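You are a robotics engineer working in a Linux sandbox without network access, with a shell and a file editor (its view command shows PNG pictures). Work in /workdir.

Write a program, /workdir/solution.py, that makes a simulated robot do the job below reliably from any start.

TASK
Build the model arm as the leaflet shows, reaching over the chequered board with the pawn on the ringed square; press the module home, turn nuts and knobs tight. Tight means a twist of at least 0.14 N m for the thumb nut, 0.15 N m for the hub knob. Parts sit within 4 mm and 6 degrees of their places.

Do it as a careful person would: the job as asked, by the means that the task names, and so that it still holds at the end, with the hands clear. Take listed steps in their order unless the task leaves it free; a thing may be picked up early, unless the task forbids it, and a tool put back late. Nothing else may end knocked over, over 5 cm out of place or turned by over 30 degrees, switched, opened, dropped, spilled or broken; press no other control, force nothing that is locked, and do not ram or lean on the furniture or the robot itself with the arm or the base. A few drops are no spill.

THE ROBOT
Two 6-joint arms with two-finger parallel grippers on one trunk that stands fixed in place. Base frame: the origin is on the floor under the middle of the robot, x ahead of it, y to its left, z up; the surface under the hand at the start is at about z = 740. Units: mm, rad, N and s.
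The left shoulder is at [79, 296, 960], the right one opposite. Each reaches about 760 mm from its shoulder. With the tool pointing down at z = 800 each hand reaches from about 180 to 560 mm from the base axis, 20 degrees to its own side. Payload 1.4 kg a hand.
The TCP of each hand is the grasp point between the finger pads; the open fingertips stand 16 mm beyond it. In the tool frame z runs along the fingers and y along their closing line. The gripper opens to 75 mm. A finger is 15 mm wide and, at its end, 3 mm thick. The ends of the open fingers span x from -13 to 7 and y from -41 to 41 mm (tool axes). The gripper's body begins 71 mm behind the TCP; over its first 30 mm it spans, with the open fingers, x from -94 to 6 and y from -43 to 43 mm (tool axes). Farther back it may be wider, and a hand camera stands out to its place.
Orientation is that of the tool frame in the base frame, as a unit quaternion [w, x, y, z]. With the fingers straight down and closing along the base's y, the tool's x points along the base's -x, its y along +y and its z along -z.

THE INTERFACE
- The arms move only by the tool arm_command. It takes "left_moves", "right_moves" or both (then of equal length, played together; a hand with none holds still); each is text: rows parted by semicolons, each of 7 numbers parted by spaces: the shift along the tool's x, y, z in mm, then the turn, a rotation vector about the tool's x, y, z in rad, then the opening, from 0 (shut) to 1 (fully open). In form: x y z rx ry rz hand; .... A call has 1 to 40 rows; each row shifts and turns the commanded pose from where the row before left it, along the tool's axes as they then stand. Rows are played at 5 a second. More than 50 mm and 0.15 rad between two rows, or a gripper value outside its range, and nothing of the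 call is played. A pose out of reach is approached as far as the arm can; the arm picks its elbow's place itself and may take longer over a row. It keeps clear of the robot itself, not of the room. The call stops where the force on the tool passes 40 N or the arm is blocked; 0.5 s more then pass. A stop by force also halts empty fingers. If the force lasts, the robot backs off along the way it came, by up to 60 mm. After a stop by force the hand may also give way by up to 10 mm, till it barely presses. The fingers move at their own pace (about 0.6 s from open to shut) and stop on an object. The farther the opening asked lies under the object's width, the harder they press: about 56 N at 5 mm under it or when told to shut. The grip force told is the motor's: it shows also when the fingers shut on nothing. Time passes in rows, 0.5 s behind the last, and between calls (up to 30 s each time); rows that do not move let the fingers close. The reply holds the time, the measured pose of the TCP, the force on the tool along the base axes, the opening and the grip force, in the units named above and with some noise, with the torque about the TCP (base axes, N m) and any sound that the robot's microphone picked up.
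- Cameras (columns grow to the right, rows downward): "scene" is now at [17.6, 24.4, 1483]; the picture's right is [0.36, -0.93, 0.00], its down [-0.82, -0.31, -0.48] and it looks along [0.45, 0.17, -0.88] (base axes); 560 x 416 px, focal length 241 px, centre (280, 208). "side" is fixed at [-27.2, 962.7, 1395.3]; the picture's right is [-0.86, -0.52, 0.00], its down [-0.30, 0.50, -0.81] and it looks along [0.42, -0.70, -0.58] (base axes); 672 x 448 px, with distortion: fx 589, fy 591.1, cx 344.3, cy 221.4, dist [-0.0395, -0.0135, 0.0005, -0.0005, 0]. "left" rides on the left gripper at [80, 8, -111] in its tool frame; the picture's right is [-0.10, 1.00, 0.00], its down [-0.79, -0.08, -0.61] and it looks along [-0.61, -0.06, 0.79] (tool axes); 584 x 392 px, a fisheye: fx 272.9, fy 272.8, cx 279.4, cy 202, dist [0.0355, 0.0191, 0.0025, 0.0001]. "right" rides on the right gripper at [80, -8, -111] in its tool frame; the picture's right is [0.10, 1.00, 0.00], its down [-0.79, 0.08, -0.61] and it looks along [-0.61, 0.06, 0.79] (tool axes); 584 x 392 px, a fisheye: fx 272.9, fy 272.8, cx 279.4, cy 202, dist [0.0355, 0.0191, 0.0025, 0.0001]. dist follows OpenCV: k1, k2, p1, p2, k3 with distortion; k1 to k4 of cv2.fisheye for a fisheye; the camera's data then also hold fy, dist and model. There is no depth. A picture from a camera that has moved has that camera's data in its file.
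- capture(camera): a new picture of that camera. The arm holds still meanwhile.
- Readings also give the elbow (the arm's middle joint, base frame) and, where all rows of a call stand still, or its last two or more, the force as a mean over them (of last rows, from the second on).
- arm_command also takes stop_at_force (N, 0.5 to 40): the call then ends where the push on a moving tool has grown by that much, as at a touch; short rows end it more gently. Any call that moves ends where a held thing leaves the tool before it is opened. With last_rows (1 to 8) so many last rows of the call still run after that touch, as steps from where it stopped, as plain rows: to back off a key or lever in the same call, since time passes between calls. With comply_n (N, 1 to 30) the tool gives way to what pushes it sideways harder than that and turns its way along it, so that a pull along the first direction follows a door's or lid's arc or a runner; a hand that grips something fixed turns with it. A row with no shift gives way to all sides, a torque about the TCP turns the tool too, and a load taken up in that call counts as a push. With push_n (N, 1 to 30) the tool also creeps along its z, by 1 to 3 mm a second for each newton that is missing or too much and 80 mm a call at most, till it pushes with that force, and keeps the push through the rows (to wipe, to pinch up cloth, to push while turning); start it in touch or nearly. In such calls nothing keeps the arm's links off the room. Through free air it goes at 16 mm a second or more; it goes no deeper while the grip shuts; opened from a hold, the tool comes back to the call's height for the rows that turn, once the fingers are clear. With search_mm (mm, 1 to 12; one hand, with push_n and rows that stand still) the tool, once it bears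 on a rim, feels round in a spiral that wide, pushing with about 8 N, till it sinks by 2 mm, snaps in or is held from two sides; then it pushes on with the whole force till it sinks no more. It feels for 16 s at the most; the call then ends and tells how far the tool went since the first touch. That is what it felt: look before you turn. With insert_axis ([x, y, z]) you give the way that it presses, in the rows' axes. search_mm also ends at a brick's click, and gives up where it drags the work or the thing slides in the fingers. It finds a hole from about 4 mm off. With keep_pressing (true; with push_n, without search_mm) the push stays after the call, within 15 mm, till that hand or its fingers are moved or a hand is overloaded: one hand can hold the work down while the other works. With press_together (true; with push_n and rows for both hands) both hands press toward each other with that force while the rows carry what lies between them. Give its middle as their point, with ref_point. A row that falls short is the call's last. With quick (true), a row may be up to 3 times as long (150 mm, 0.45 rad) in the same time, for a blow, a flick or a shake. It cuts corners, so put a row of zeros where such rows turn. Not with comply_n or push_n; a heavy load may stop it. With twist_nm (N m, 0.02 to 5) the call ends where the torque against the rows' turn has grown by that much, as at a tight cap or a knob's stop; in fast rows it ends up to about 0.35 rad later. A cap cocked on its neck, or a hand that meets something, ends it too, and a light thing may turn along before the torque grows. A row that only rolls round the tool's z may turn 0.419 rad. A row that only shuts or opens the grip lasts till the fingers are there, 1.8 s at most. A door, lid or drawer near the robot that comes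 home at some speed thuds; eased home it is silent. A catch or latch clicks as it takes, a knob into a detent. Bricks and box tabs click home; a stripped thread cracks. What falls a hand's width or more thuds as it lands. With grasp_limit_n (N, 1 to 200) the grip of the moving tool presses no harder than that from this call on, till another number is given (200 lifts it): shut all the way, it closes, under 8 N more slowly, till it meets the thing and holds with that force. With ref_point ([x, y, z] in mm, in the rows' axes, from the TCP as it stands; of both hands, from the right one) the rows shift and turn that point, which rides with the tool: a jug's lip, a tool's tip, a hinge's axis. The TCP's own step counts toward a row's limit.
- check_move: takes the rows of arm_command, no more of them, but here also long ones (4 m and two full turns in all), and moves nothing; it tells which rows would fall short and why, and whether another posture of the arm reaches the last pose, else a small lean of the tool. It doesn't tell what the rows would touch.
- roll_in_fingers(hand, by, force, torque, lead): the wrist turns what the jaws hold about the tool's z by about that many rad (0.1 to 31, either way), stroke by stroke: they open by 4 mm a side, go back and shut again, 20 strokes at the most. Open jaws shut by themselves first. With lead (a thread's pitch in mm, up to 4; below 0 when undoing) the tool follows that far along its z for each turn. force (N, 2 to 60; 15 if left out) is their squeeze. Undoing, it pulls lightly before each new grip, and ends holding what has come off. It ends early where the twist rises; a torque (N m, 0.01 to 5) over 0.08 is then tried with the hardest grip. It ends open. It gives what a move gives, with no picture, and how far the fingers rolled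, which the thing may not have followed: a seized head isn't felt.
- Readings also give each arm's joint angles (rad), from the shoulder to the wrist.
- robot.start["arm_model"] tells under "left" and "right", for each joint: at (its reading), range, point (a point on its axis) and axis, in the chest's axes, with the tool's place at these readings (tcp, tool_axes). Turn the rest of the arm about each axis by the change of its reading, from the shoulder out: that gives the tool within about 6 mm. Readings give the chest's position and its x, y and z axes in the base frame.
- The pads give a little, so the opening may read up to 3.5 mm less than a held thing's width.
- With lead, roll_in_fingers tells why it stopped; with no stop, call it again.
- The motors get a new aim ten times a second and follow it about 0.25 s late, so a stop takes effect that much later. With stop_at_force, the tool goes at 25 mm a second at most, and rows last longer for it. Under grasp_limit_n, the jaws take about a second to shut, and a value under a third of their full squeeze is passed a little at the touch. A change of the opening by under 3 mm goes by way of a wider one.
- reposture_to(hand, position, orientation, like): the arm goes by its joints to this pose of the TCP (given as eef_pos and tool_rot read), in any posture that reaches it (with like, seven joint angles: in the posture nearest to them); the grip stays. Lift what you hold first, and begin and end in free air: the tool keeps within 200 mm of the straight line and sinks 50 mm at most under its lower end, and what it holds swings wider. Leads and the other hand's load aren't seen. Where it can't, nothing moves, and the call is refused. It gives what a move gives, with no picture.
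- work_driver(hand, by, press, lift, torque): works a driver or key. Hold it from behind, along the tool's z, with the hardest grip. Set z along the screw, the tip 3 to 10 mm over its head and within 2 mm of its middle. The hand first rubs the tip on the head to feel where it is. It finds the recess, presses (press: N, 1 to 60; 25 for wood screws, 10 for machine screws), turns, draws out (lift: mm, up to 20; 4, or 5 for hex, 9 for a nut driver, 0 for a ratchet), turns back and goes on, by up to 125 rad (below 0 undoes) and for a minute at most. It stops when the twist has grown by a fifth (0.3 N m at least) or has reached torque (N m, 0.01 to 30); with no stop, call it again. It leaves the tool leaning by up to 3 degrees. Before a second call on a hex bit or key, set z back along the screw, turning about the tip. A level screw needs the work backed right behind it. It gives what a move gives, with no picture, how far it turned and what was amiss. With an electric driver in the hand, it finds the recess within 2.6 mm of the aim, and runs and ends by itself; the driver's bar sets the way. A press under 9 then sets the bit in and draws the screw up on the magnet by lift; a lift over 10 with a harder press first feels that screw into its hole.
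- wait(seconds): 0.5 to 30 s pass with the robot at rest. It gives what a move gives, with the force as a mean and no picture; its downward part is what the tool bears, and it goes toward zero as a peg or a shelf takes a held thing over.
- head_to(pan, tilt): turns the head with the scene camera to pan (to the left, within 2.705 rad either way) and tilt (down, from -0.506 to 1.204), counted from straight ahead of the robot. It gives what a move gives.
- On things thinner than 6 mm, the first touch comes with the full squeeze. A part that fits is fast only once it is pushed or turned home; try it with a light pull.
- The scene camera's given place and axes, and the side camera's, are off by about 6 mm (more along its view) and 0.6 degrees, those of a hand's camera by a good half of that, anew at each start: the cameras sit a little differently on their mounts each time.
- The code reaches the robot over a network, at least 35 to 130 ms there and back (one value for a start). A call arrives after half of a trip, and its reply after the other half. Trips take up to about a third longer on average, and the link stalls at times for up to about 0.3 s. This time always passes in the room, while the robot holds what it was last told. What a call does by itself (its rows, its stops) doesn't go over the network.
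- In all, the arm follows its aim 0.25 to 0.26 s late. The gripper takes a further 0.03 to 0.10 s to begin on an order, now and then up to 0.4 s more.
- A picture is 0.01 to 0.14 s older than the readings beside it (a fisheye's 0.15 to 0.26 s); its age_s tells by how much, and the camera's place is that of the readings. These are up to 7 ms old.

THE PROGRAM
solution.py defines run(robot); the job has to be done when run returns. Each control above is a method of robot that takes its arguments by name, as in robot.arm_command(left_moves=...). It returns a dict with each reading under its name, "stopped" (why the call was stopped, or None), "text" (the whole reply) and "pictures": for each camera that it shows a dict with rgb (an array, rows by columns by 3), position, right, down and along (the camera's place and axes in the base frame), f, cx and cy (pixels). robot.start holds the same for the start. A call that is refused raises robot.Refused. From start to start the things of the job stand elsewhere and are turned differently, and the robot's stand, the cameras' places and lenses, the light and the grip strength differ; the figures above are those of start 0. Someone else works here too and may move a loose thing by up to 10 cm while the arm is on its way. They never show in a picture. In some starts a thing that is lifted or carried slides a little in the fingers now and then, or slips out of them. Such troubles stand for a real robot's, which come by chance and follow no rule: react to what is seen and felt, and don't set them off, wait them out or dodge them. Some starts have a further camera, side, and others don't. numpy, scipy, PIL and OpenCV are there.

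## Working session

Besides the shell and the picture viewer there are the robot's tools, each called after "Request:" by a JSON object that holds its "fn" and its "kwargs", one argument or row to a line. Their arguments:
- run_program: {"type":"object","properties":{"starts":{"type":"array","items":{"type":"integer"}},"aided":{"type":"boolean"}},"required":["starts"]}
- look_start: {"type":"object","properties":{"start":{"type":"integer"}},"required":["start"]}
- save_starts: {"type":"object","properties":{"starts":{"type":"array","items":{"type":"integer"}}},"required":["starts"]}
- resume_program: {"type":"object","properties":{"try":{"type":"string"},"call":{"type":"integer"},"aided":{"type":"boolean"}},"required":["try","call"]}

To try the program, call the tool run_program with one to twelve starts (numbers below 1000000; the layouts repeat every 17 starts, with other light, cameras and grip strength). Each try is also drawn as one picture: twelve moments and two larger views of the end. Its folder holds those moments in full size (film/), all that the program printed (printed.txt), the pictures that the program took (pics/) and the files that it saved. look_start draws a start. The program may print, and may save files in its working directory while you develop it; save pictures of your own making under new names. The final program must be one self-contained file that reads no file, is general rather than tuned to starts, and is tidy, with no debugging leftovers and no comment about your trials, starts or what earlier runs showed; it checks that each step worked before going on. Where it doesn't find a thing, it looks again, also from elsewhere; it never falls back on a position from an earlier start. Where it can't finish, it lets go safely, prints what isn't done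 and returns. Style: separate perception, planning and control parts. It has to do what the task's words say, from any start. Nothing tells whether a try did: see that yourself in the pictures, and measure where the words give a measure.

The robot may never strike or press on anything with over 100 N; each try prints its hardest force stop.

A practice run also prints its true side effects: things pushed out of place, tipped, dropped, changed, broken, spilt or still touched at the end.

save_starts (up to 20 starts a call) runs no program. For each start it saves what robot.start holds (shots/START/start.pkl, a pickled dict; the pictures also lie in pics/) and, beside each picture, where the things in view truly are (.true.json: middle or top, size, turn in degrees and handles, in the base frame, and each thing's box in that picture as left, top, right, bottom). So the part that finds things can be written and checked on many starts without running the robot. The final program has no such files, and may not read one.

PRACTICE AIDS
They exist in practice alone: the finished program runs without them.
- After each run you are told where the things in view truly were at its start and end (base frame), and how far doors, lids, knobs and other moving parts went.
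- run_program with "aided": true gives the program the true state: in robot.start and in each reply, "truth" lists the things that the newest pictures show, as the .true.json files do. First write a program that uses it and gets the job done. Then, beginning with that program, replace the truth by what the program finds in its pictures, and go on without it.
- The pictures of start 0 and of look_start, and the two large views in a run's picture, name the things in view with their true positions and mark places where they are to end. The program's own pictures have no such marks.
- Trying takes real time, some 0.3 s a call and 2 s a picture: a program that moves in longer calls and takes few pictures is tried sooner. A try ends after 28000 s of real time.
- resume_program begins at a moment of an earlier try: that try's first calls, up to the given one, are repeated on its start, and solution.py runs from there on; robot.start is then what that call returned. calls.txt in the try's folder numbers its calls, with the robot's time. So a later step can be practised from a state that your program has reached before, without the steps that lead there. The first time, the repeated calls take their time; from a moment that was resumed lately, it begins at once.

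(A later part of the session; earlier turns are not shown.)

```bash
cd /workdir; cat src/h_arms.py src/i_hands.py src/e_world.py
```

```text
# =============================================================================
# Control: moving the arms
# =============================================================================

ROW_SHIFT, ROW_TURN, CALL_ROWS = 46.0, 0.145, 40
JOINT_STIFFNESS = np.array([80, 80, 80, 10, 10, 10.0])  # N m per rad
LARGEST_TRIM = np.r_[8, 8, 14, np.full(3, 3 * DEG)]


class Setback(Exception):
    """Something has not gone as planned; the step can be taken up again."""


def eased(count):
    """Shares of a way for rows that start and end gently."""
    weights = np.r_[0.5, np.ones(max(count - 1, 0)), 0.5, 0.2]
    return np.cumsum(weights) / weights.sum()


def rows_between(start, end, shift=ROW_SHIFT, turn=ROW_TURN):
    step = step_between(start, end)
    return int(max(norm(step[:3]) / shift, norm(step[3:]) / turn)) + 1


def straight(start, end, shares):
    return [stepped(start, step_between(start, end) * share) for share in shares]


class Arms:
    """Sends rows to the robot and keeps the belief abreast of its readings.

    An arm's trim is the step by which its command has lately led its reading in free air.
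    """

    def __init__(self, robot):
        start = robot.start
        chest = make_pose(start["chest position"], orthonormal(np.transpose(start["chest axes"])))
        self.robot, self.reply = robot, start
        self.kinematics = {side: Kinematics(start["arm_model"][side], chest) for side in SIDES}
        self.belief = Belief(self.kinematics)
        self.commands = {side: self.reading(side) for side in SIDES}
        self.trims = {side: np.zeros(6) for side in SIDES}
        self.openings = {side: min(self.width(side), FULL_OPENING) for side in SIDES}
        self._take(start)

    def joints(self, side):
        return np.array(self.reply[f"{side}_joint angles"])[MOVING_JOINTS]

    def reading(self, side):
        return make_pose(self.reply[f"{side}_eef_pos"],
                         self.kinematics[side].forward(self.joints(side))[:3, :3])

    def width(self, side):
        return self.reply[f"{side}_gripper_width"]

    def lift_force(self, side):
        return self.reply[f"{side}_force"][2]

    def _take(self, reply):
        self.reply = reply
        for side in SIDES:
            force = self.lift_force(side) - np.clip(self.lift_force(side), -2, 1.5)
            self.belief.arm_moved(side, self.reading(side), self.joints(side), UP * force)

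    def play(self, paths, **options):
        """Commands each given hand through its poses, which are meant as readings."""
        sides, last, poses = list(paths), [self.commands[side] for side in paths], []
        turn = ROW_TURN * (3 if options.get("quick") else 1)
        for goals in zip(*paths.values()):
            count = max(rows_between(a, b, ROW_SHIFT, turn) for a, b in zip(last, goals))
            poses += zip(*(straight(a, b, np.arange(1, count + 1) / count) for a, b in zip(last, goals)))
            last = goals
        for first in range(0, len(poses), CALL_ROWS):
            self._call(dict(zip(sides, zip(*poses[first:first + CALL_ROWS]))), options)

    def _call(self, paths, options):
        moves = {}
        for side, poses in paths.items():
            steps = [inverse(a) @ b for a, b in zip((self.commands[side], *poses), poses)]
            rows = [np.r_[step[:3, 3], rotation_vector(step), self.openings[side] / FULL_OPENING]
                    for step in steps]
            moves[f"{side}_moves"] = "; ".join(" ".join(f"{value:.5f}" for value in row) for row in rows)
        reply = self.robot.arm_command(**moves, **options)
        self.commands.update({side: make_pose(poses[-1][:3, 3], orthonormal(poses[-1][:3, :3]))
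                              for side, poses in paths.items()})
        self._take(reply)
        trouble = reply["stopped"] or "approached as far as" in reply["text"] and "a pose was out of reach"
        if trouble:
            self.commands.update({side: self.reading(side) for side in paths})
            raise Setback(trouble)

    def sweep(self, goals):
        """Takes hands to readings by turning their joints evenly."""
        ways = {side: (self.kinematics[side], self.joints(side), self.kinematics[side].joints(goal))
                for side, goal in goals.items()}
        shares = eased(max(self._rows_for(*way) for way in ways.values()))
        self.play({side: [arm.forward(first + (last - first) * share) for share in (*shares, 1, 1)]
                   for side, (arm, first, last) in ways.items()})

    @staticmethod
    def _rows_for(arm, first, last):
        poses = [arm.forward(joints) for joints in np.linspace(first, last, 5)]
        return max(rows_between(a, b, ROW_SHIFT / 4.6, ROW_TURN / 4.1) for a, b in itertools.pairwise(poses))

    def follow(self, side, corners, goal):
        """Passes through rows of joint angles, and ends with the tool truly at the goal."""
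        arm, poses = self.kinematics[side], []
        for first, last in itertools.pairwise(corners):
            poses += [arm.forward(first + (last - first) * share)
                      for share in eased(self._rows_for(arm, first, last))]
        end = stepped(self.belief.reading_for(side, goal), self.trims[side] / 2)
        rest = step_between(poses[-1], end)
        self.play({side: [stepped(pose, rest * (i + 1) / len(poses)) for i, pose in enumerate(poses)]
                   + [end]})
        self.retrim(side, 0.8)

    def retrim(self, side, gain):
        lead = step_between(self.reading(side), self.commands[side])
        self.trims[side] += gain * (lead.clip(-LARGEST_TRIM, LARGEST_TRIM) - self.trims[side])

    def command_for(self, side, tool):
        """The command that takes the tool to a true pose."""
        return stepped(self.belief.reading_for(side, tool), self.trims[side])

    def glide(self, side, command, pace, rest=0):
        """Goes straight to a command at `pace` mm a row, then rests for some rows."""
        count = rows_between(self.commands[side], command, pace, 0.1)
        shares = eased(count) if count > 2 else (0.5, 1)
        self.play({side: straight(self.commands[side], command, shares) + [command] * rest})

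    def move(self, side, tool, pace=15.0, rest=0, free=True):
        """Takes the tool straight to a true pose; `free` tells that nothing will be in its way."""
        self.glide(side, self.command_for(side, tool), pace, rest)
        if free:
            self.retrim(side, 0.7)

    def set_opening(self, side, opening, **options):
        self.openings[side] = opening
        self.play({side: [self.commands[side]]}, **options)

    def relax(self, side):
        """Brings the command back to where the tool is, so that it barely presses."""
        self.glide(side, stepped(self.reading(side), self.trims[side] / 2), 12)

    def sag(self, side, point):
        """The step of the command that makes a tool at rest press down by 1 N more at a point."""
        jacobian = self.kinematics[side].jacobian_and_load(self.joints(side))[0]
        wrench = np.r_[-UP, np.cross(point - self.belief.tool(side)[:3, 3], -UP)] / 1000
        return jacobian @ (jacobian.T @ wrench / JOINT_STIFFNESS)
# =============================================================================
# Control: looking and moving about
# =============================================================================

# Poses of a hand as bearing (degrees, outward), radius, height and lean (degrees).
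PARKED = (35, 290, 935, -8)
INNER_LOOKOUTS = ((-38, 420, 930, 8), (-35, 520, 930, 22), (-45, 290, 930, -8), (-5, 290, 930, -8))
OUTER_LOOKOUTS = ((-5, 420, 930, 8), (-10, 520, 930, 22), (25, 520, 930, 22), (30, 420, 930, 8), PARKED)
NUDGE = on_table(3, 1.5)
SHAKE = spread([1.5, 1.5, 1], [2, 2, 3])


class Scout:
    """Moves the hands through free air, one at a time, and finds things with their cameras."""

    def __init__(self, robot):
        self.robot = robot
        self.arms = Arms(robot)
        self.belief = self.arms.belief
        self.world = World(self.belief)
        self.side = None
        self.held = None

    def planner(self, *without):
        return Planner({side: self.belief.reach(side) for side in SIDES}, self.world.all_but(*without))

    def load(self):
        """The held part's shape in the tool frame."""
        return self.world.shapes[self.held].at(self.belief.poses[self.held]) if self.held else Shape()

    def travel(self, side, goal, opening=None):
        """Takes a hand, with what it holds, to a pose; the other hand makes way first."""
        if self.side not in (None, side):
            self.park()
        self.side = side
        hull = hand_hull(round(max(self.arms.width(side), opening or 0))) + self.load()
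        corners = self.planner(self.held).path(side, self.belief.tool(side), goal, hull)
        if corners is None:
            raise Setback("there is no free way")
        if opening is not None:
            self.arms.openings[side] = opening
        self.arms.follow(side, corners, goal)

    def park(self):
        if self.side:
            self.travel(self.side, self.belief.reach(self.side).pose_at(*PARKED))
            self.side = None

    def rise(self, height, **options):
        """Lifts the working hand straight up, leaning it if that is beyond its reach."""
        tool = self.belief.tool(self.side)
        goal = raised(tool, height)
        if self.belief.reach(self.side).margin(goal) < 0:
            goal = lifted(self.belief.reach(self.side), tool, goal[2, 3], np.inf)
        self.arms.trims[self.side][2] += 3
        self.arms.move(self.side, goal, **options)

    def capture(self, camera):
        return self.robot.capture(camera=camera)["pictures"][camera]

    def look(self, upsets):
        """Takes a picture with the working hand, and fits the baseboard and other things to it.

        `upsets` gives for each thing the covariance of a step that it may have made.
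        """
        view, fits = View(self.capture(self.side)), {}
        for thing, upset in {BOARD: NUDGE, **upsets}.items():
            self.world.aim(view, self.side, self.arms.width(self.side))
            fits[thing] = self.world.observe(view, self.side, thing, upset)
        return fits

    def snapshot(self, side, upset=None):
        """A picture with all that it takes to aim it later; the baseboard in it is put to use now."""
        shot = View(self.capture(side)), side, self.arms.width(side), self.belief.postures[side]
        self.world.observe(self.world.aim(*shot), side, BOARD, upset)
        return shot

    def lookout(self, side, place):
        return Reach(self.arms.kinematics[side], np.zeros(6), np.eye(4), np.eye(4)).pose_at(*place)

    def survey(self):
        """Finds the baseboard and the parts, and learns the arms' errors on the way."""
        arms, world = self.arms, self.world
        for side in SIDES:
            world.mount_camera(side, self.robot.start["pictures"][side], arms.width(side))
        arms.sweep({side: self.lookout(side, PARKED) for side in SIDES})
        self.robot.head_to(pan=0.1, tilt=0.95)
        scene = View(self.capture("scene"))
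        board = find_baseboard(scene)
        leaflet = find_leaflet(scene, board)
        world.add(BOARD, BASEBOARD.shape, board, on_table(8, 1.0))
        rounds = [((side,), place) for side in SIDES for place in INNER_LOOKOUTS]
        shots = []
        for sides, place in rounds + [(SIDES, place) for place in OUTER_LOOKOUTS]:
            arms.sweep({side: self.lookout(side, place) for side in sides})
            shots += [self.snapshot(side) for side in sides]
        views = [world.aim(*shot) for shot in shots]
        world.scenery = LEAFLET_SHAPE.at(self.belief.pose(BOARD) @ inverse(board) @ leaflet)
        table_map = TableMap(views, world.all_but())
        world.table = table_map.table
        missing = world.find(views, STEPS)
        world.scenery += table_map.clutter(world.all_but())
        log('missing', [step.name for step in missing])  #DEV

    def overlook(self, side, point, aside=0.0, back=40.0):
        """Takes a hand high above and somewhat short of a point, if it can get there."""
        reach, obstacles = self.belief.reach(side), self.planner().obstacles
        offset = point - reach.base
        radius = np.clip(norm(offset[:2]) - back, 270, 540)
        bearing = (np.arctan2(offset[1], offset[0]) + aside / radius) / DEG * np.sign(reach.base[1])
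        tool = reach.pose_at(bearing, radius, 0, np.interp(radius, (290, 420, 540), (-8, 8, 24)))
        for height in (890, 930, 970, 1010):
            pose = lifted(reach, tool, height, np.inf)
            if reach.margin(pose) > LEAST_MARGIN and obstacles.gap(hand_hull(FULL_OPENING), pose, 25) >= 25:
                self.travel(side, pose, FULL_OPENING)
                return True
        return False

    def seek(self, step, point):
        """Looks for a lost part, first round a point and then all over the table."""
        near = [(side, point, *offsets) for side in sorted(SIDES, key=lambda side: norm(
            point - self.arms.kinematics[side].base))[:1] for offsets in ((70, 20), (0, 120), (-70, 20))]
        everywhere = [(side, self.lookout(side, place)[:3, 3], 0, 0)
                      for side in SIDES for place in INNER_LOOKOUTS + OUTER_LOOKOUTS]
        shots = []
        for lookouts in (near, everywhere):
            shots += [self.snapshot(side, NUDGE) for side, *place in lookouts if self.overlook(side, *place)]
            if shots and not self.world.find([self.world.aim(*shot) for shot in shots], [step]):
                log('found', step.name, self.belief.pose(step.name)[:3, 3])  #DEV
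                return
        raise Setback("the part is nowhere to be seen")
# =============================================================================
# Perception: keeping track of the things
# =============================================================================

STAND = "stand"
CAMERAS = {side: f"{side} camera" for side in SIDES}
GOOD_SUPPORT = 0.5


def on_table(shift, turn_deg):
    """Covariance of a step that keeps a thing flat on what it stands on."""
    return spread([shift, shift, 0.05], [0.03, 0.03, turn_deg])


def model_doubt(shape, pose, eye):
    """How far a fit may be off because the shape's sizes are not exact."""
    ray = transform(pose, shape.middle) - eye
    doubt = spread(0.15, 0.03 + 10 / shape.radius ** 1.15)
    doubt[:3, :3] += np.outer(ray, ray) * (0.12 / shape.radius) ** 2
    return doubt


class World:
    """The things on the table, with the belief about where they are."""

    def __init__(self, belief):
        self.belief = belief
        self.shapes, self.last_seen = {}, {}
        self.mounted = [BOARD]
        self.scenery = Shape()
        self.table = np.zeros(MAP_SIZE, np.uint8)

    def add(self, thing, shape, pose, doubt, moves_with=None):
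        self.shapes[thing] = shape
        self.belief.put(thing, pose, doubt, moves_with)

    def lose(self, *things):
        for thing in things:
            self.last_seen[thing] = transform(self.belief.pose(thing), self.shapes.pop(thing).middle)

    def all_but(self, *things):
        return joined([self.scenery] + [shape.at(self.belief.pose(thing))
                                        for thing, shape in self.shapes.items() if thing not in things])

    def find(self, views, steps):
        """Enters the parts of these steps that the views show; returns the other steps."""
        steps = list(steps)
        for thorough in (False, True):
            if steps:
                wanted = [LOADED_STAND if step.kind is MODEL_GRIPPER and STAND not in self.shapes
                          else step.kind for step in steps]
                found = find_parts(TableMap(views, self.all_but()), self.table, wanted, thorough)
                for kind, pose in sorted(found, key=lambda entry: -entry[1][1, 3]):
                    self._enter(steps.pop(wanted.index(kind)), kind, pose)
                    wanted.remove(kind)
        return steps

    def _enter(self, step, kind, pose):
        doubt = on_table(4, 3 + 100 / kind.shape.radius * (kind.turns != ROUND))
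        if kind is LOADED_STAND:
            self.add(STAND, STAND_SHAPE, pose, doubt)
            self.add(step.name, step.kind.shape, raised(pose, STAND_FLOOR), spread(0.5, [1, 1, 3]), STAND)
        else:
            self.add(step.name, kind.shape, pose, doubt)

    def riders(self, thing):
        """A thing with all that is mounted on it."""
        return [thing] + [rider for other in self.mounted if BASES.get(other) == thing
                          for rider in self.riders(other)]

    def jostle(self, thing):
        """A mounted part, and each of those that bear it, may have moved within its play."""
        bearer = thing
        while bearer:
            play = on_table(0.15, 0.05) if bearer == BOARD else spread([0.3, 0.3, 0.1], [0.25, 0.25, 0.7])
            self.belief.loosen([*self.riders(bearer), thing], play)
            bearer = BASES.get(bearer)

    def mount_camera(self, side, picture, opening):
        """Works out how a hand's camera sits, from where it shows the fingers."""
        view, tool = View(picture), self.belief.postures[side].pose
        fit = locate(view, finger_outline(opening), tool, spread([2.5, 2.5, 4], 0.35, view.pose), count=4)
        seen = fit.support > GOOD_SUPPORT
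        mount = inverse(fit.pose if seen else tool) @ view.pose
        tool = self.belief.tool(side)
        self.belief.put(CAMERAS[side], tool @ mount, spread(0.01, 0.01), side, side)
        self.belief.loosen([CAMERAS[side]], spread(0.5 if seen else 3, 0.3), tool[:3, 3])
        log('mount', side, fit.support)  #DEV
        return seen

    def aim(self, view, side, opening, posture=None):
        """Gives a hand's view the pose that it is now believed to have been taken from."""
        tool = self.belief.tool(side, posture)
        view.pose = tool @ self.belief.poses[CAMERAS[side]]
        view.hand = hand_shape(opening).at(tool)
        return view

    def observe(self, view, side, thing, upset=None):
        """Corrects the belief about a thing, if the view shows it; returns the fit.

        `upset` is the covariance of a step that the thing may or may not have made.
        """
        belief, camera, shape = self.belief, CAMERAS[side], self.shapes[thing]
        pose, others = belief.pose(thing), self.all_but(thing)
        doubt = belief.doubt(thing, camera) + model_doubt(shape, pose, view.eye)
        fit = locate(view, shape, pose, doubt, others, 3)
        enough = 16 if thing != BOARD else 800 if np.trace(doubt[:3, :3]) > 30 else 150
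        far = locate(view, shape, pose, doubt + upset, others, 4) if upset is not None else fit
        log('  see', thing, '%.2f/%.2f n%d s%.0f' % (fit.support, far.support, fit.samples, fit.surprise), sv(step_between(pose, fit.pose)), sv(step_between(pose, far.pose)) if far.support > fit.support + 0.03 else '')  #DEV
        if far.samples >= enough and far.support > max(fit.support + 0.06, GOOD_SUPPORT) or (
                upset is not None and fit.surprise > 25 and far.support > GOOD_SUPPORT):
            belief.loosen(self.riders(thing), upset)
            fit, doubt = far, doubt + upset
            log('  UPSET', thing)  #DEV
        fit.good = fit.samples >= enough and fit.support > (0.6 if thing == BOARD else GOOD_SUPPORT)
        note_fit(view, thing, fit)  #DEV
        if fit.good:
            belief.learn(thing, camera, doubt, fit.pose, fit.covariance)
        return fit

    def seat(self, step):
        """The pose that a step's part is to have."""
        seat = self.belief.pose(step.base) @ step.seat
        if step.pins:
            first, second = (transform(self.belief.pose(thing), UP * self.shapes[thing].height)
                             for thing in step.pins)
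            seat = level_pose(*(first + second)[:2] / 2, seat[2, 3], np.arctan2(*(second - first)[1::-1]))
        return seat

    def misfit(self, step):
        """How far a part is from its seat: sideways, upward, in tilt and in turn."""
        offset = inverse(self.seat(step)) @ self.belief.pose(step.name)
        turn = wrap(yaw_of(offset), 2 * np.pi / step.kind.turns) * (step.kind.turns != ROUND)
        return np.array([norm(offset[:2, 3]), offset[2, 3], tilt_of(offset), abs(turn)])
```

```bash
cd /workdir; cat src/c_kit.py src/c_hand.py dev.py fake.py exp.py solution.py
```

```text
@dataclass(frozen=True)
class Grip:
    """Two faces to hold a part by: their middle, the line between them and the tips' height.

    For more reach the jaws may come down askew and bring the part round as they
    shut: by `swing` about the vertical and by `roll` about the faces' length.
    """
    x: float
    y: float
    across: str
    width: float
    tip: float
    cost: float = 0.0
    swing: float = 0.0
    roll: float = 0.0


@dataclass(eq=False)
class Kind:
    """A kind of part; `turns` is how often it looks the same in a full turn."""
    shape: Shape
    turns: int
    colours: tuple
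    grips: tuple = ()


def bar_grips(across, width, places):
    """Grips across a bar at places along it, of which the first is the best."""
    return tuple(Grip(place * (across == "y"), place * (across == "x"), across, width, 1.2,
                      abs(place - places[0]) / 50 + np.sqrt(abs(swing) / 30) + 0.8 * abs(roll),
                      swing * DEG, roll * 3.3 / (width + 3))
                 for place in places for swing in range(-48, 49, 12) for roll in (0, -1, 1))


def hub_holes(z):
    return hole(0, 0, z, 5.5) + joined(hole(x, y, z, 4.6) for x, y in four(8.45, 8.45))


# A colour is a range of hue (degrees), of saturation and of brightness, with the table as grey 1.
GREY = ((-180, 360), (0, 0.2), (0.55, 9))
BLACK = ((-180, 360), (0, 0.25), (0, 0.6))
WOOD = ((15, 48), (0.3, 0.75), (0.4, 9))
YELLOW = ((36, 62), (0.4, 1), (0.4, 9))
ORANGE = ((5, 28), (0.5, 1), (0.4, 9))
RED = ((-20, 12), (0.3, 1), (0.3, 9))
PURPLE = ((255, 310), (0.25, 1), (0.2, 9))
BLUE = ((200, 240), (0.3, 1), (0.2, 9))
GREEN = ((120, 170), (0.3, 1), (0.2, 9))

ROUND = 24
BOARD_TOP = 20.0
SHOULDER_X, SHOULDER_Y, POST_Y = -90.0, 47.0, 33.0
BASEBOARD = Kind(
    box(0, 0, 309.5, 189.4, 2.5, 19.3, 0.5) + chequer(67, -11, 20.1, 18)
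    + rectangle(67, -11, 20.1, 157.7, 157.7, outside=1)
    + pocket(SHOULDER_X - 10, SHOULDER_Y, 43.2, 23.2, 2.65, 20, 39.8)
    + pocket(-42, -45.1, 33.7, 59.7, 2.45, 20, 26.5)
    + joined(cylinder(SHOULDER_X, SHOULDER_Y + y, 11.8, 20, 54.9)
             + pin(SHOULDER_X, SHOULDER_Y + y, 5, 54.9, 74) for y in (-POST_Y, POST_Y))
    + joined(cylinder(x - 110.1, y - 53, 7.5, 20, 24.5) + pin(x - 110.1, y - 53, 4.6, 24.5, 31, top=3.2)
             for x, y in four(26, 16)),
    1, (WOOD, RED))
PAWN = Kind(
    cone(0, 0, 0, 3, 13.6, 13.6) + circle(0, 0, 0.5, 13.6) + cone(0, 0, 4, 14, 10.4, 5.4)
    + cone(0, 0, 14.3, 16, 8.8, 8.8, 0.5) + cone(0, 0, 19, 22.5, 8.6, 8.6)
    + cone(0, 0, 22.5, 25, 8, 4, 0.3) + circle(0, 0, 21.8, 8.4),
    ROUND, (BLACK,), (Grip(0, 0, "y", 9, 10),))
BATTERY = Kind(
    box(0, 0, 32, 58, 0, 18.3) + joined(line((-15, y, 18.3), (15, y, 18.3)) for y in (-11.8, 11.8)),
    2, (YELLOW, BLACK), (Grip(0, 0, "x", 32, 9.5), Grip(0, 0, "y", 58, 9.5, 0.2)))
DRIVER_BOARD = Kind(
    box(0, 0, 62, 42, 0, 1.6, rounding=2) + joined(hole(x, y, 1.6, 4.8) for x, y in four(26, 16))
    + box(8, 0, 15.7, 7.8, 1.6, 7.8) + box(-24.5, 0, 8.9, 17.9, 1.6, 14.8)
    + cylinder(-12, 12, 7.2, 1.6, 13),
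    1, (BLUE, GREEN), (Grip(8, 0, "y", 8, 2.5), Grip(-24.5, 0, "y", 18, 5, 0.2),
                       Grip(8, 0, "x", 16, 2.5, 0.3), Grip(-24.5, 0, "x", 9, 5, 0.3)))
MODULE = Kind(
    box(0, 0, 22.4, 14.5, 0, 18) + rectangle(0, 0, 18, 14.3, 10.3, outside=-1),
    2, (RED,), (Grip(0, 0, "y", 15, 7), Grip(0, 0, "x", 22, 7, 0.1)))
SERVO_SHAPE = (
    box(0, 0, 39.9, 20, 0, 35) + box(0, 0, 54, 18.2, 24.5, 26.8) + cylinder(10, 0, 15.6, 35, 43)
    + box(10, 0, 7.8, 7.8, 43, 50.7) + pin(10, 0, 5, 50.7, 72, 2)
    + joined(circle(x, y, 26.8, 3.1) for x, y in four(23.7, 4.8)))
SERVO_GRIPS = (Grip(0, 0, "y", 20, 23.5), Grip(0, 0, "x", 54, 19, 0.4), Grip(10, 0, "any", 5, 54, 0.9))
SHOULDER_SERVO = Kind(SERVO_SHAPE, 1, (BLACK,), SERVO_GRIPS)
ELBOW_SERVO = Kind(SERVO_SHAPE, 1, (BLUE,), SERVO_GRIPS)
CLAMP_BAR = Kind(
    box(0, 0, 24.7, 87.8, 0, 6.8, rounding=5) + hole(0, 0, 6.8, 17.2)
    + hole(0, -POST_Y, 6.8, 5.75) + hole(0, POST_Y, 6.8, 5.75),
    2, (GREY,), bar_grips("x", 25, (0, -22, 22)))
THUMB_NUT = Kind(cylinder(0, 0, 20.4, 3, 14.2) + hole(0, 0, 14.2, 4.9) + block(0, 0, 9, 9, 0, 3),
                 ROUND, (YELLOW,), (Grip(0, 0, "y", 21, 5),))
HORN = Kind(
    cylinder(0, 0, 33.6, 0, 8.8) + rectangle(0, 0, 8.8, 7.8, 7.8, 3)
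    + joined(pin(x, y, 4.1, 8.8, 15.3) for x, y in four(8.48, 8.48)),
    4, (GREY,), (Grip(0, 0, "any", 34, 1.2),))
UPPER_ARM = Kind(
    box(34, 0, 220, 31, 0, 7, rounding=4) + pocket(120, 0, 43.1, 23.1, 2.7, 7, 27) + hub_holes(7)
    + cylinder(-58, 0, 29.4, 7, 11.2) + pin(-58, 0, 7.8, 11.2, 47),
    1, (ORANGE,), bar_grips("y", 31, (20, 0, 45, -25, 70)) + (Grip(-58, 0, "any", 8, 15, 1.2),))
HUB_KNOB = Kind(cylinder(0, 0, 25, 0.6, 14.2) + hole(0, 0, 14.2, 5) + block(0, 0, 9, 9, 0, 0.6),
                ROUND, (BLACK,), (Grip(0, 0, "y", 25, 4),))
COUNTERWEIGHT = Kind(cylinder(0, 0, 30.1, 0, 14.6) + hole(0, 0, 14.6, 8.1),
                     ROUND, (YELLOW,), (Grip(0, 0, "y", 30, 4),))
FOREARM = Kind(
    box(19.4, 0, 162, 28.9, 0, 7.1, rounding=4) + pocket(85, 0, 23.4, 17.5, 2.6, 7.1, 17.6)
    + pocket(-45, 0, 25.8, 14.9, 2, 7.1, 16.4) + hub_holes(7.1),
    1, (GREEN,), bar_grips("y", 29, (15, 0, 50)))
MODEL_GRIPPER = Kind(
    box(0, 0, 27.6, 21.7, 75, 88.1) + box(0, 0, 20, 14.8, 45, 75) + block(0, 0, 20, 14, 0, 45)
    + cylinder(0, 0, 10.9, 88.1, 91.2) + pin(0, 0, 4, 91.2, 102, top=3.4),
    2, (BLACK,), (Grip(0, 0, "y", 22, 78.5), Grip(0, 0, "x", 28, 78.5)))
STAND_SHAPE = box(0, 0, 60, 60, 0, 6.3) + pocket(0, 0, 24.6, 18.6, 7.2, 6.3, 61)
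STAND_FLOOR, STAND_DEPTH = 8.0, 53.0
LOADED_STAND = Kind(STAND_SHAPE + MODEL_GRIPPER.shape.at(level_pose(z=STAND_FLOOR)), 2, (WOOD,))
FINGER_SERVO = Kind(
    box(0, 0, 23, 11.9, 0, 22.7) + cylinder(0, 0, 10.9, 22.7, 25.8) + pin(0, 0, 4, 25.8, 37, top=3.4),
    2, (PURPLE,), (Grip(0, 0, "y", 12, 12.5), Grip(0, 0, "x", 23, 12.5, 0.1),
                  Grip(0, 0, "any", 4, 28, 0.9)))
PUSH_ROD = Kind(
    box(0, 0, 142, 12, 0, 6.6, rounding=3) + hole(-65, 0, 6.6, 4.8) + hole(65, 0, 6.6, 4.8),
    2, (GREY,), bar_grips("y", 12, (0, -25, 25, -55, 55)))


@dataclass(eq=False)
class Step:
    """A part and its seat on an earlier one, which it first meets `entry` above the seat.

    A nut or knob slides down till `thread` above its seat, and is turned from there.
    """
    name: str
    kind: Kind
    base: str
    seat: np.ndarray
    entry: float
    landmarks: tuple = ()
    press: float = 0.0
    thread: float = 0.0
    pins: tuple = ()


BOARD = "baseboard"
THREAD_PITCH = 0.8
SHOULDER_PARTS = ("clamp bar", "shoulder servo")
ELBOW_PARTS = ("upper arm", "elbow servo")
STEPS = (
    Step("pawn", PAWN, BOARD, level_pose(40, -38, BOARD_TOP), 0),
    Step("battery", BATTERY, BOARD, level_pose(-42, -45, BOARD_TOP), 6.5),
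    Step("driver board", DRIVER_BOARD, BOARD, level_pose(-110, -53, 25), 6),
    Step("module", MODULE, "driver board", level_pose(8, 0, 1.8), 6, ("driver board",), press=14),
    Step("shoulder servo", SHOULDER_SERVO, BOARD, level_pose(SHOULDER_X - 10, SHOULDER_Y, BOARD_TOP), 20),
    Step("clamp bar", CLAMP_BAR, BOARD, level_pose(SHOULDER_X, SHOULDER_Y, 55.2), 18.8),
    Step("first thumb nut", THUMB_NUT, BOARD, level_pose(SHOULDER_X, SHOULDER_Y + POST_Y, 62), 12,
         thread=5.3),
    Step("second thumb nut", THUMB_NUT, BOARD, level_pose(SHOULDER_X, SHOULDER_Y - POST_Y, 62), 12,
         thread=5.3),
    Step("shoulder horn", HORN, "shoulder servo", level_pose(10, 0, 43.2), 28.8, SHOULDER_PARTS),
    Step("upper arm", UPPER_ARM, "shoulder horn", level_pose(0, 0, 9), 19.8,
         (*SHOULDER_PARTS, "shoulder horn")),
    Step("shoulder knob", HUB_KNOB, "shoulder servo", level_pose(10, 0, 59.2), 12.8,
         ("upper arm", "shoulder servo"), thread=5.3),
    Step("first counterweight", COUNTERWEIGHT, "upper arm", level_pose(-58, 0, 11.2), 35.8, ("upper arm",)),
    Step("second counterweight", COUNTERWEIGHT, "upper arm", level_pose(-58, 0, 26), 21, ("upper arm",)),
    Step("elbow servo", ELBOW_SERVO, "upper arm", level_pose(120, 0, 7), 20, ("upper arm",)),
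    Step("elbow horn", HORN, "elbow servo", level_pose(10, 0, 43.2), 28.8, ELBOW_PARTS),
    Step("forearm", FOREARM, "elbow horn", level_pose(0, 0, 9, -90 * DEG), 19.8, (*ELBOW_PARTS, "elbow horn")),
    Step("elbow knob", HUB_KNOB, "elbow servo", level_pose(10, 0, 59.2), 12.8, ("forearm", *ELBOW_PARTS),
         thread=5.3),
    Step("model gripper", MODEL_GRIPPER, "forearm", level_pose(85, 0, -57.4), 75, ("forearm",)),
    Step("finger servo", FINGER_SERVO, "forearm", level_pose(-45, 0, 7.1), 9.3, ("forearm",)),
    Step("push rod", PUSH_ROD, "forearm", level_pose(20, 0, 33.4), 11,
         ("forearm", "finger servo", "model gripper"), pins=("finger servo", "model gripper")),
)
BASES = {step.name: step.base for step in STEPS}

LEAFLET_SHAPE = (box(149, 0, 298, 422, -3, 0, 0) + rectangle(149, 0, 0, 298, 422)).at(
    make_pose(axes=rotation((0, -64 * DEG, 0))))
# The robot's hand, in its tool frame. A finger's cross-sections are given as z,
# x of the back edge, and y of the inner and outer face beyond half the opening.
FINGER_FRONT = 6.6
FINGER_SECTIONS = ((15.8, -7, 0.3, 3.2), (-8, -29, 0.8, 6.9), (-36, -55, 2, 18.5),
                   (-58, -92, 2.5, 22), (-72, -92, 2.5, 22))
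FINGERTIP = 16.0
FULL_OPENING = 75.0


def hand_shape(opening):
    solids = [[(x, side * (opening / 2 + y), z) for z, back, *faces in pair
               for x in (FINGER_FRONT, back) for y in faces]
              for side in (-1, 1) for pair in itertools.pairwise(FINGER_SECTIONS)]
    return Shape(solids) + block(-43, 0, 102, 90, -101, -58)


@cache
def hand_hull(opening):
    """The hand with its camera and wrist, and some room round all but the fingers."""
    camera = Shape([[(x, y, z) for y in (-26, 26)
                     for x, z in ((90, -98), (110, -124), (84, -144), (64, -118))]])
    return joined([hand_shape(opening), block(-43, 0, 112, 100, -105, -55), camera,
                   block(30, 0, 100, 36, -140, -114), block(-48, 0, 84, 80, -215, -105)])


def finger_outline(opening):
    """The edges of the fingers that their own camera sees against the table."""
    segments = (((-4.1, -0.8, 13), (-42.5, 2.2, -22), 1), ((6.6, 3.14, 13), (6.6, 6.17, -4), 2),
                ((6.6, 7.65, -12), (6.6, 19.3, -40), 1), ((6.6, 0.94, 15.3), (6.6, 2.14, 15.3), 6))
    apart = np.array([0, opening / 2, 0])
    return joined(line((start + apart) * (1, side, 1), (end + apart) * (1, side, 1), weight)
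                  for side in (-1, 1) for start, end, weight in segments)
import glob,pickle,os,sys,time,json
os.environ.setdefault('OPENBLAS_NUM_THREADS','1')
for _f in sorted(glob.glob('/workdir/src/*.py')): exec(compile(open(_f).read(),_f,'exec'))
from mont import mont
np.set_printoptions(suppress=True,precision=2,linewidth=170)
def shots(f):
    o=[];h=open(f,'rb')
    while True:
        try:o.append(pickle.load(h))
        except Exception: return o
def overlay(view,shapes,others=None,size=500,pad=12,gamma=0.7,box_=None):
    others=others or Shape()
    px=[view.visible_edges(s,others)[1] for s in shapes]; a=np.concatenate(px)
    if len(a)==0: a=np.array([[0,0],[583,391.]])
    c=(a.min(0)+a.max(0))/2; h=(a.max(0)-a.min(0)).max()/2+pad
    if box_ is not None: c,h=np.array(box_[:2],float),box_[2]
    s=size/(2*h); M=np.array([[s,0,size/2-s*c[0]],[0,s,size/2-s*c[1]]])
    im=cv2.warpAffine(view.image,M,(size,size),flags=cv2.INTER_CUBIC)
    im=np.ascontiguousarray((255*(im.clip(0,255)/255)**gamma).astype(np.uint8)[...,::-1])
    for p,col in zip(px,[(0,255,0),(255,0,255),(255,255,0),(0,0,255)]*9):
        for u in p@M[:,:2].T+M[:,2]: cv2.circle(im,tuple(np.rint(u*16).astype(int)),12,col,-1,cv2.LINE_AA,4)
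    return im
def sv(step): return np.r_[step[:3],step[3:]/DEG].round(2)
def record(d):
    R=shots(d+'/rec.pkl'); fs=sorted((int(os.path.basename(f).split('_')[0]),f) for f in glob.glob(d+'/pics/*.png'))
    caps=[c for c in R if c['name']=='capture']
    for c,(i,f) in zip(caps,fs[len(fs)-len(caps):]): c['file']=f
    return pickle.load(open(d+'/start.pkl','rb')),R
def picture(d,c):
    (k,p),=c['reply']['pictures'].items(); return k,dict(p,rgb=cv2.imread(c['file'])[...,::-1])

_LOG={}
def log(*a):
    a=[str(x).replace('np.float64','') if isinstance(x,list) else x for x in a]
    if 'f' in _LOG:
        R=_LOG['R']; print('%d t%.0f'%(R.n,R.last['t']),*[np.round(x,2) if isinstance(x,float) else ('['+' '.join('%.1f'%y for y in x)+']') if isinstance(x,np.ndarray) and x.ndim==1 else x for x in a],file=_LOG['f'],flush=True)
def note_fit(view,thing,fit):
    if 'g' in _LOG: pickle.dump((_LOG['R'].n,thing,view.pose,fit.pose,fit.support,view.hand.solids),_LOG['g']); _LOG['g'].flush()
def start_log(robot):
    from rec import Rec
    R=Rec(robot); _LOG.update(R=R,f=open('log.txt','w'),g=open('fits.pkl','wb'),h=open('errs.pkl','wb')); R.log=log; return R

OPT={}
TRUE_NAME={BOARD:'chequered baseboard','pawn':'model pawn','battery':'battery pack','shoulder horn':'servo horn','elbow horn':'servo horn','first counterweight':'counterweight','second counterweight':'counterweight'}
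def truth_of(b,thing):
    T=[t for t in b.robot.truth if t['name']==TRUE_NAME.get(thing,thing)]
    m=transform(b.belief.pose(thing),b.world.shapes[thing].middle)
    return min(T,key=lambda t:norm(m-t['centre'])) if T else None
def check(b,thing,show=True):
    """Logs belief minus truth, both relative to the baseboard."""
    if 'f' not in _LOG or not getattr(b.robot,'truth',None) or thing not in b.world.shapes: return
    t,tb=truth_of(b,thing),truth_of(b,BOARD)
    if not t or not tb: return
    if thing==BOARD: return log('   truth board',tb['centre'],tb['yaw'],tb['tilt'])
    B=b.belief.pose(BOARD); TB=level_pose(*tb['centre'][:2],740,tb['yaw']*DEG)
    P=TB@inverse(B)@b.belief.pose(thing); m=transform(P,b.world.shapes[thing].middle); k=[s for s in STEPS if s.name==thing][0].kind
    e=np.r_[m-t['centre'],wrap(yaw_of(P)/DEG-t['yaw'],360/k.turns)*(k.turns!=ROUND)]
    ray=unit(transform(b.belief.pose(thing),b.world.shapes[thing].middle)-b.belief.pose(CAMERAS[b.side])[:3,3])
    pickle.dump((b.robot.n,thing,b.held==thing,e,ray,t,tb),_LOG['h']); _LOG['h'].flush()
    if show: log('   truth',thing,'err',e,'in board',transform(inverse(TB),t['centre']),'yaw',wrap(t['yaw']-tb['yaw'],360),'tilt',t['tilt'],'board',tb['centre'][:2],tb['yaw'])
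def save_state(b,i):
    r=b.robot; b.robot=b.arms.robot=None
    pickle.dump((i,b.__dict__),open('state_%d.pkl'%r.n,'wb')); b.robot=b.arms.robot=r; log('STATE',r.n,i)
def load_state(f,R):
    i,d=pickle.load(open(f,'rb')); b=Builder.__new__(Builder); b.__dict__.update(d); b.robot=b.arms.robot=R
    SH={s.name:s.kind.shape for s in STEPS}|{BOARD:BASEBOARD.shape,STAND:STAND_SHAPE}
    b.world.shapes={k:SH[k] for k in b.world.shapes}; return i,b
"""A kinematic stand-in that replays survey pictures, to catch coding slips."""
from dev import *
import dev
class Fake:
    Refused=RuntimeError
    def __init__(s,n):
        s.d='runs/006_start%d'%n; s.start,s.R=record(s.d); s.r=dict(s.start); s.K={k:Kinematics(s.start['arm_model'][k],make_pose(s.start['chest position'])) for k in SIDES}
        s.C={k:quaternion_pose(s.r[k+'_eef_pos'],s.r[k+'_tool_rot']) for k in SIDES}; s.w=0; s.pics=0; s.calls=0
    def head_to(s,**k): return s.r
    def capture(s,camera): s.pics+=1; return {'pictures':{camera:picture(s.d,s.R[2])[1] if camera=='scene' else s.start['pictures'][camera]}}
    def arm_command(s,**kw):
        r=dict(s.r,stopped=None,text='click',pictures={}); s.calls+=1
        for k in SIDES:
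            if k+'_moves' in kw:
                rows=[np.array(x.split(),float) for x in kw[k+'_moves'].split(';')]; assert len(rows)<=40
                for x in rows:
                    assert norm(x[:3])<=50 and norm(x[3:6])<=.15*(1+2*('quick' in kw)) and 0<=x[6]<=1; s.C[k]=s.C[k]@make_pose(x[:3],rotation(x[3:6])); q=s.K[k].joints(s.C[k])
                    if not ((q>s.K[k].limits[:,0]-[0,0,.11,0,0,0])&(q<s.K[k].limits[:,1])).all(): print('LIMIT',q)
                r[k+'_eef_pos']=s.C[k][:3,3]; r[k+'_joint angles']=np.insert(q,2,0); r[k+'_gripper_width']=max(x[6]*75,s.w); r[k+'_torque']=[0,0,.3]
        r['t']+=len(rows)*.2+.6; s.r=r; return r
if __name__=='__main__':
  for n in map(int,sys.argv[1:]):
    f=Fake(n); b=Builder(f); t0=time.time(); w=b.world
    for s in SIDES: w.mount_camera(s,f.start['pictures'][s],75)
    b.arms.sweep({s:b.lookout(s,PARKED) for s in SIDES})
    B,L,F,cl,w.table=pickle.load(open('v/found%d.pkl'%n,'rb')); w.add(BOARD,BASEBOARD.shape,B,on_table(1,1)); w.scenery=LEAFLET_SHAPE.at(L)+Shape(cl); dev.find_parts=lambda *a:[(getattr(dev,k),P) for k,P in F]; dev.TableMap=lambda *a:0; w.find([],STEPS)
    dev.locate=lambda v,s,p,c,*a,**k:Fit(p,c*.5,.9,1000,0); dev.log=lambda *a:print(*a) if a[0] in('SETBACK',' stroke') else 0
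    def pick(step,t,p=b.pick): f.w=t.grip.width-1; p(step,t)
    b.pick=pick
    for st in STEPS:
        try: b.mount(st)
        except Setback as e: print(n,st.name,e); break
    print(n,'t',f.r['t'],f.pics,f.calls,'cpu',time.time()-t0); dev.locate=locate
from dev import *
def resumed(robot,run,call):
    """Arms at a moment of an earlier run."""
    start,RR=record('/workdir/runs/'+run); R=start_log(robot); now=R.start; R.start=start
    A=Arms(R)
    for c in RR[:call]:
        if c['name']=='arm_command':
            for s in SIDES:
                for row in c['kw'].get(s+'_moves','').split(';'):
                    if row.strip():
                        r=np.array(row.split(),float); A.commands[s]=A.commands[s]@make_pose(r[:3],rotation(r[3:6])); A.openings[s]=r[6]*75
    A._take(now); return R,A
def tr(r,*names): return [(t['name'][:9],t['centre'],t['yaw'],t['tilt']) for t in r.get('truth',[]) if any(n in t['name'] for n in names)]
import sys; sys.path.insert(0,'/workdir')
from exp import *
def run(robot):
    R,A=resumed(robot,'007_start12',72); s='left'; K=A.kinematics[s]; z=shifted(A.reading(s),(-2,0.7,0))
    tip=lambda T:transform(T,(0,0,16))
    off=lambda:tip(A.reading(s))-tip(z)
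    sag=step_between(K.forward(A.joints(s)),A.loaded(s,1,tip(A.belief.tool(s))))
    cmd=lambda x,y,F,h=0:stepped(shifted(z,(x,y,h)),sag*(F-1.1))
    f=lambda v:'(%.1f %.1f %.1f)'%tuple(v)
    for F in (1,2.5):
      for e in ((2,0),(0,2),(-2,0),(0,-2),(2.5,2.5),(-2.5,2.5),(-2.5,-2.5),(2.5,-2.5)):
        x,y,_=off()
        for k in range(4):
            A.play({s:[cmd(x,y,0,4+3*k),cmd(x,y,0,9+3*k)]})
            if off()[2]>2: break
        x,y=e; A.play({s:[cmd(x,y,0,6)]*2}); out=[]
        A.play({s:[cmd(x,y,0,h) for h in (3,0,-2,-4)]}); out.append(f(off()))
        a=0
        for r in (1.5,2.5,3.5,4.5,5.5,6.5,7.5,8.5):
            if off()[2]<-2.5: break
            P=[]
            for i in range(7): a+=0.8; q=r+i/7-.5; P.append(cmd(x+q*np.cos(a),y+q*np.sin(a),F,-4))
            A.play({s:P}); out.append(f(off()))
        log(F,e,*out,A.reply[s+'_force'][2])
```

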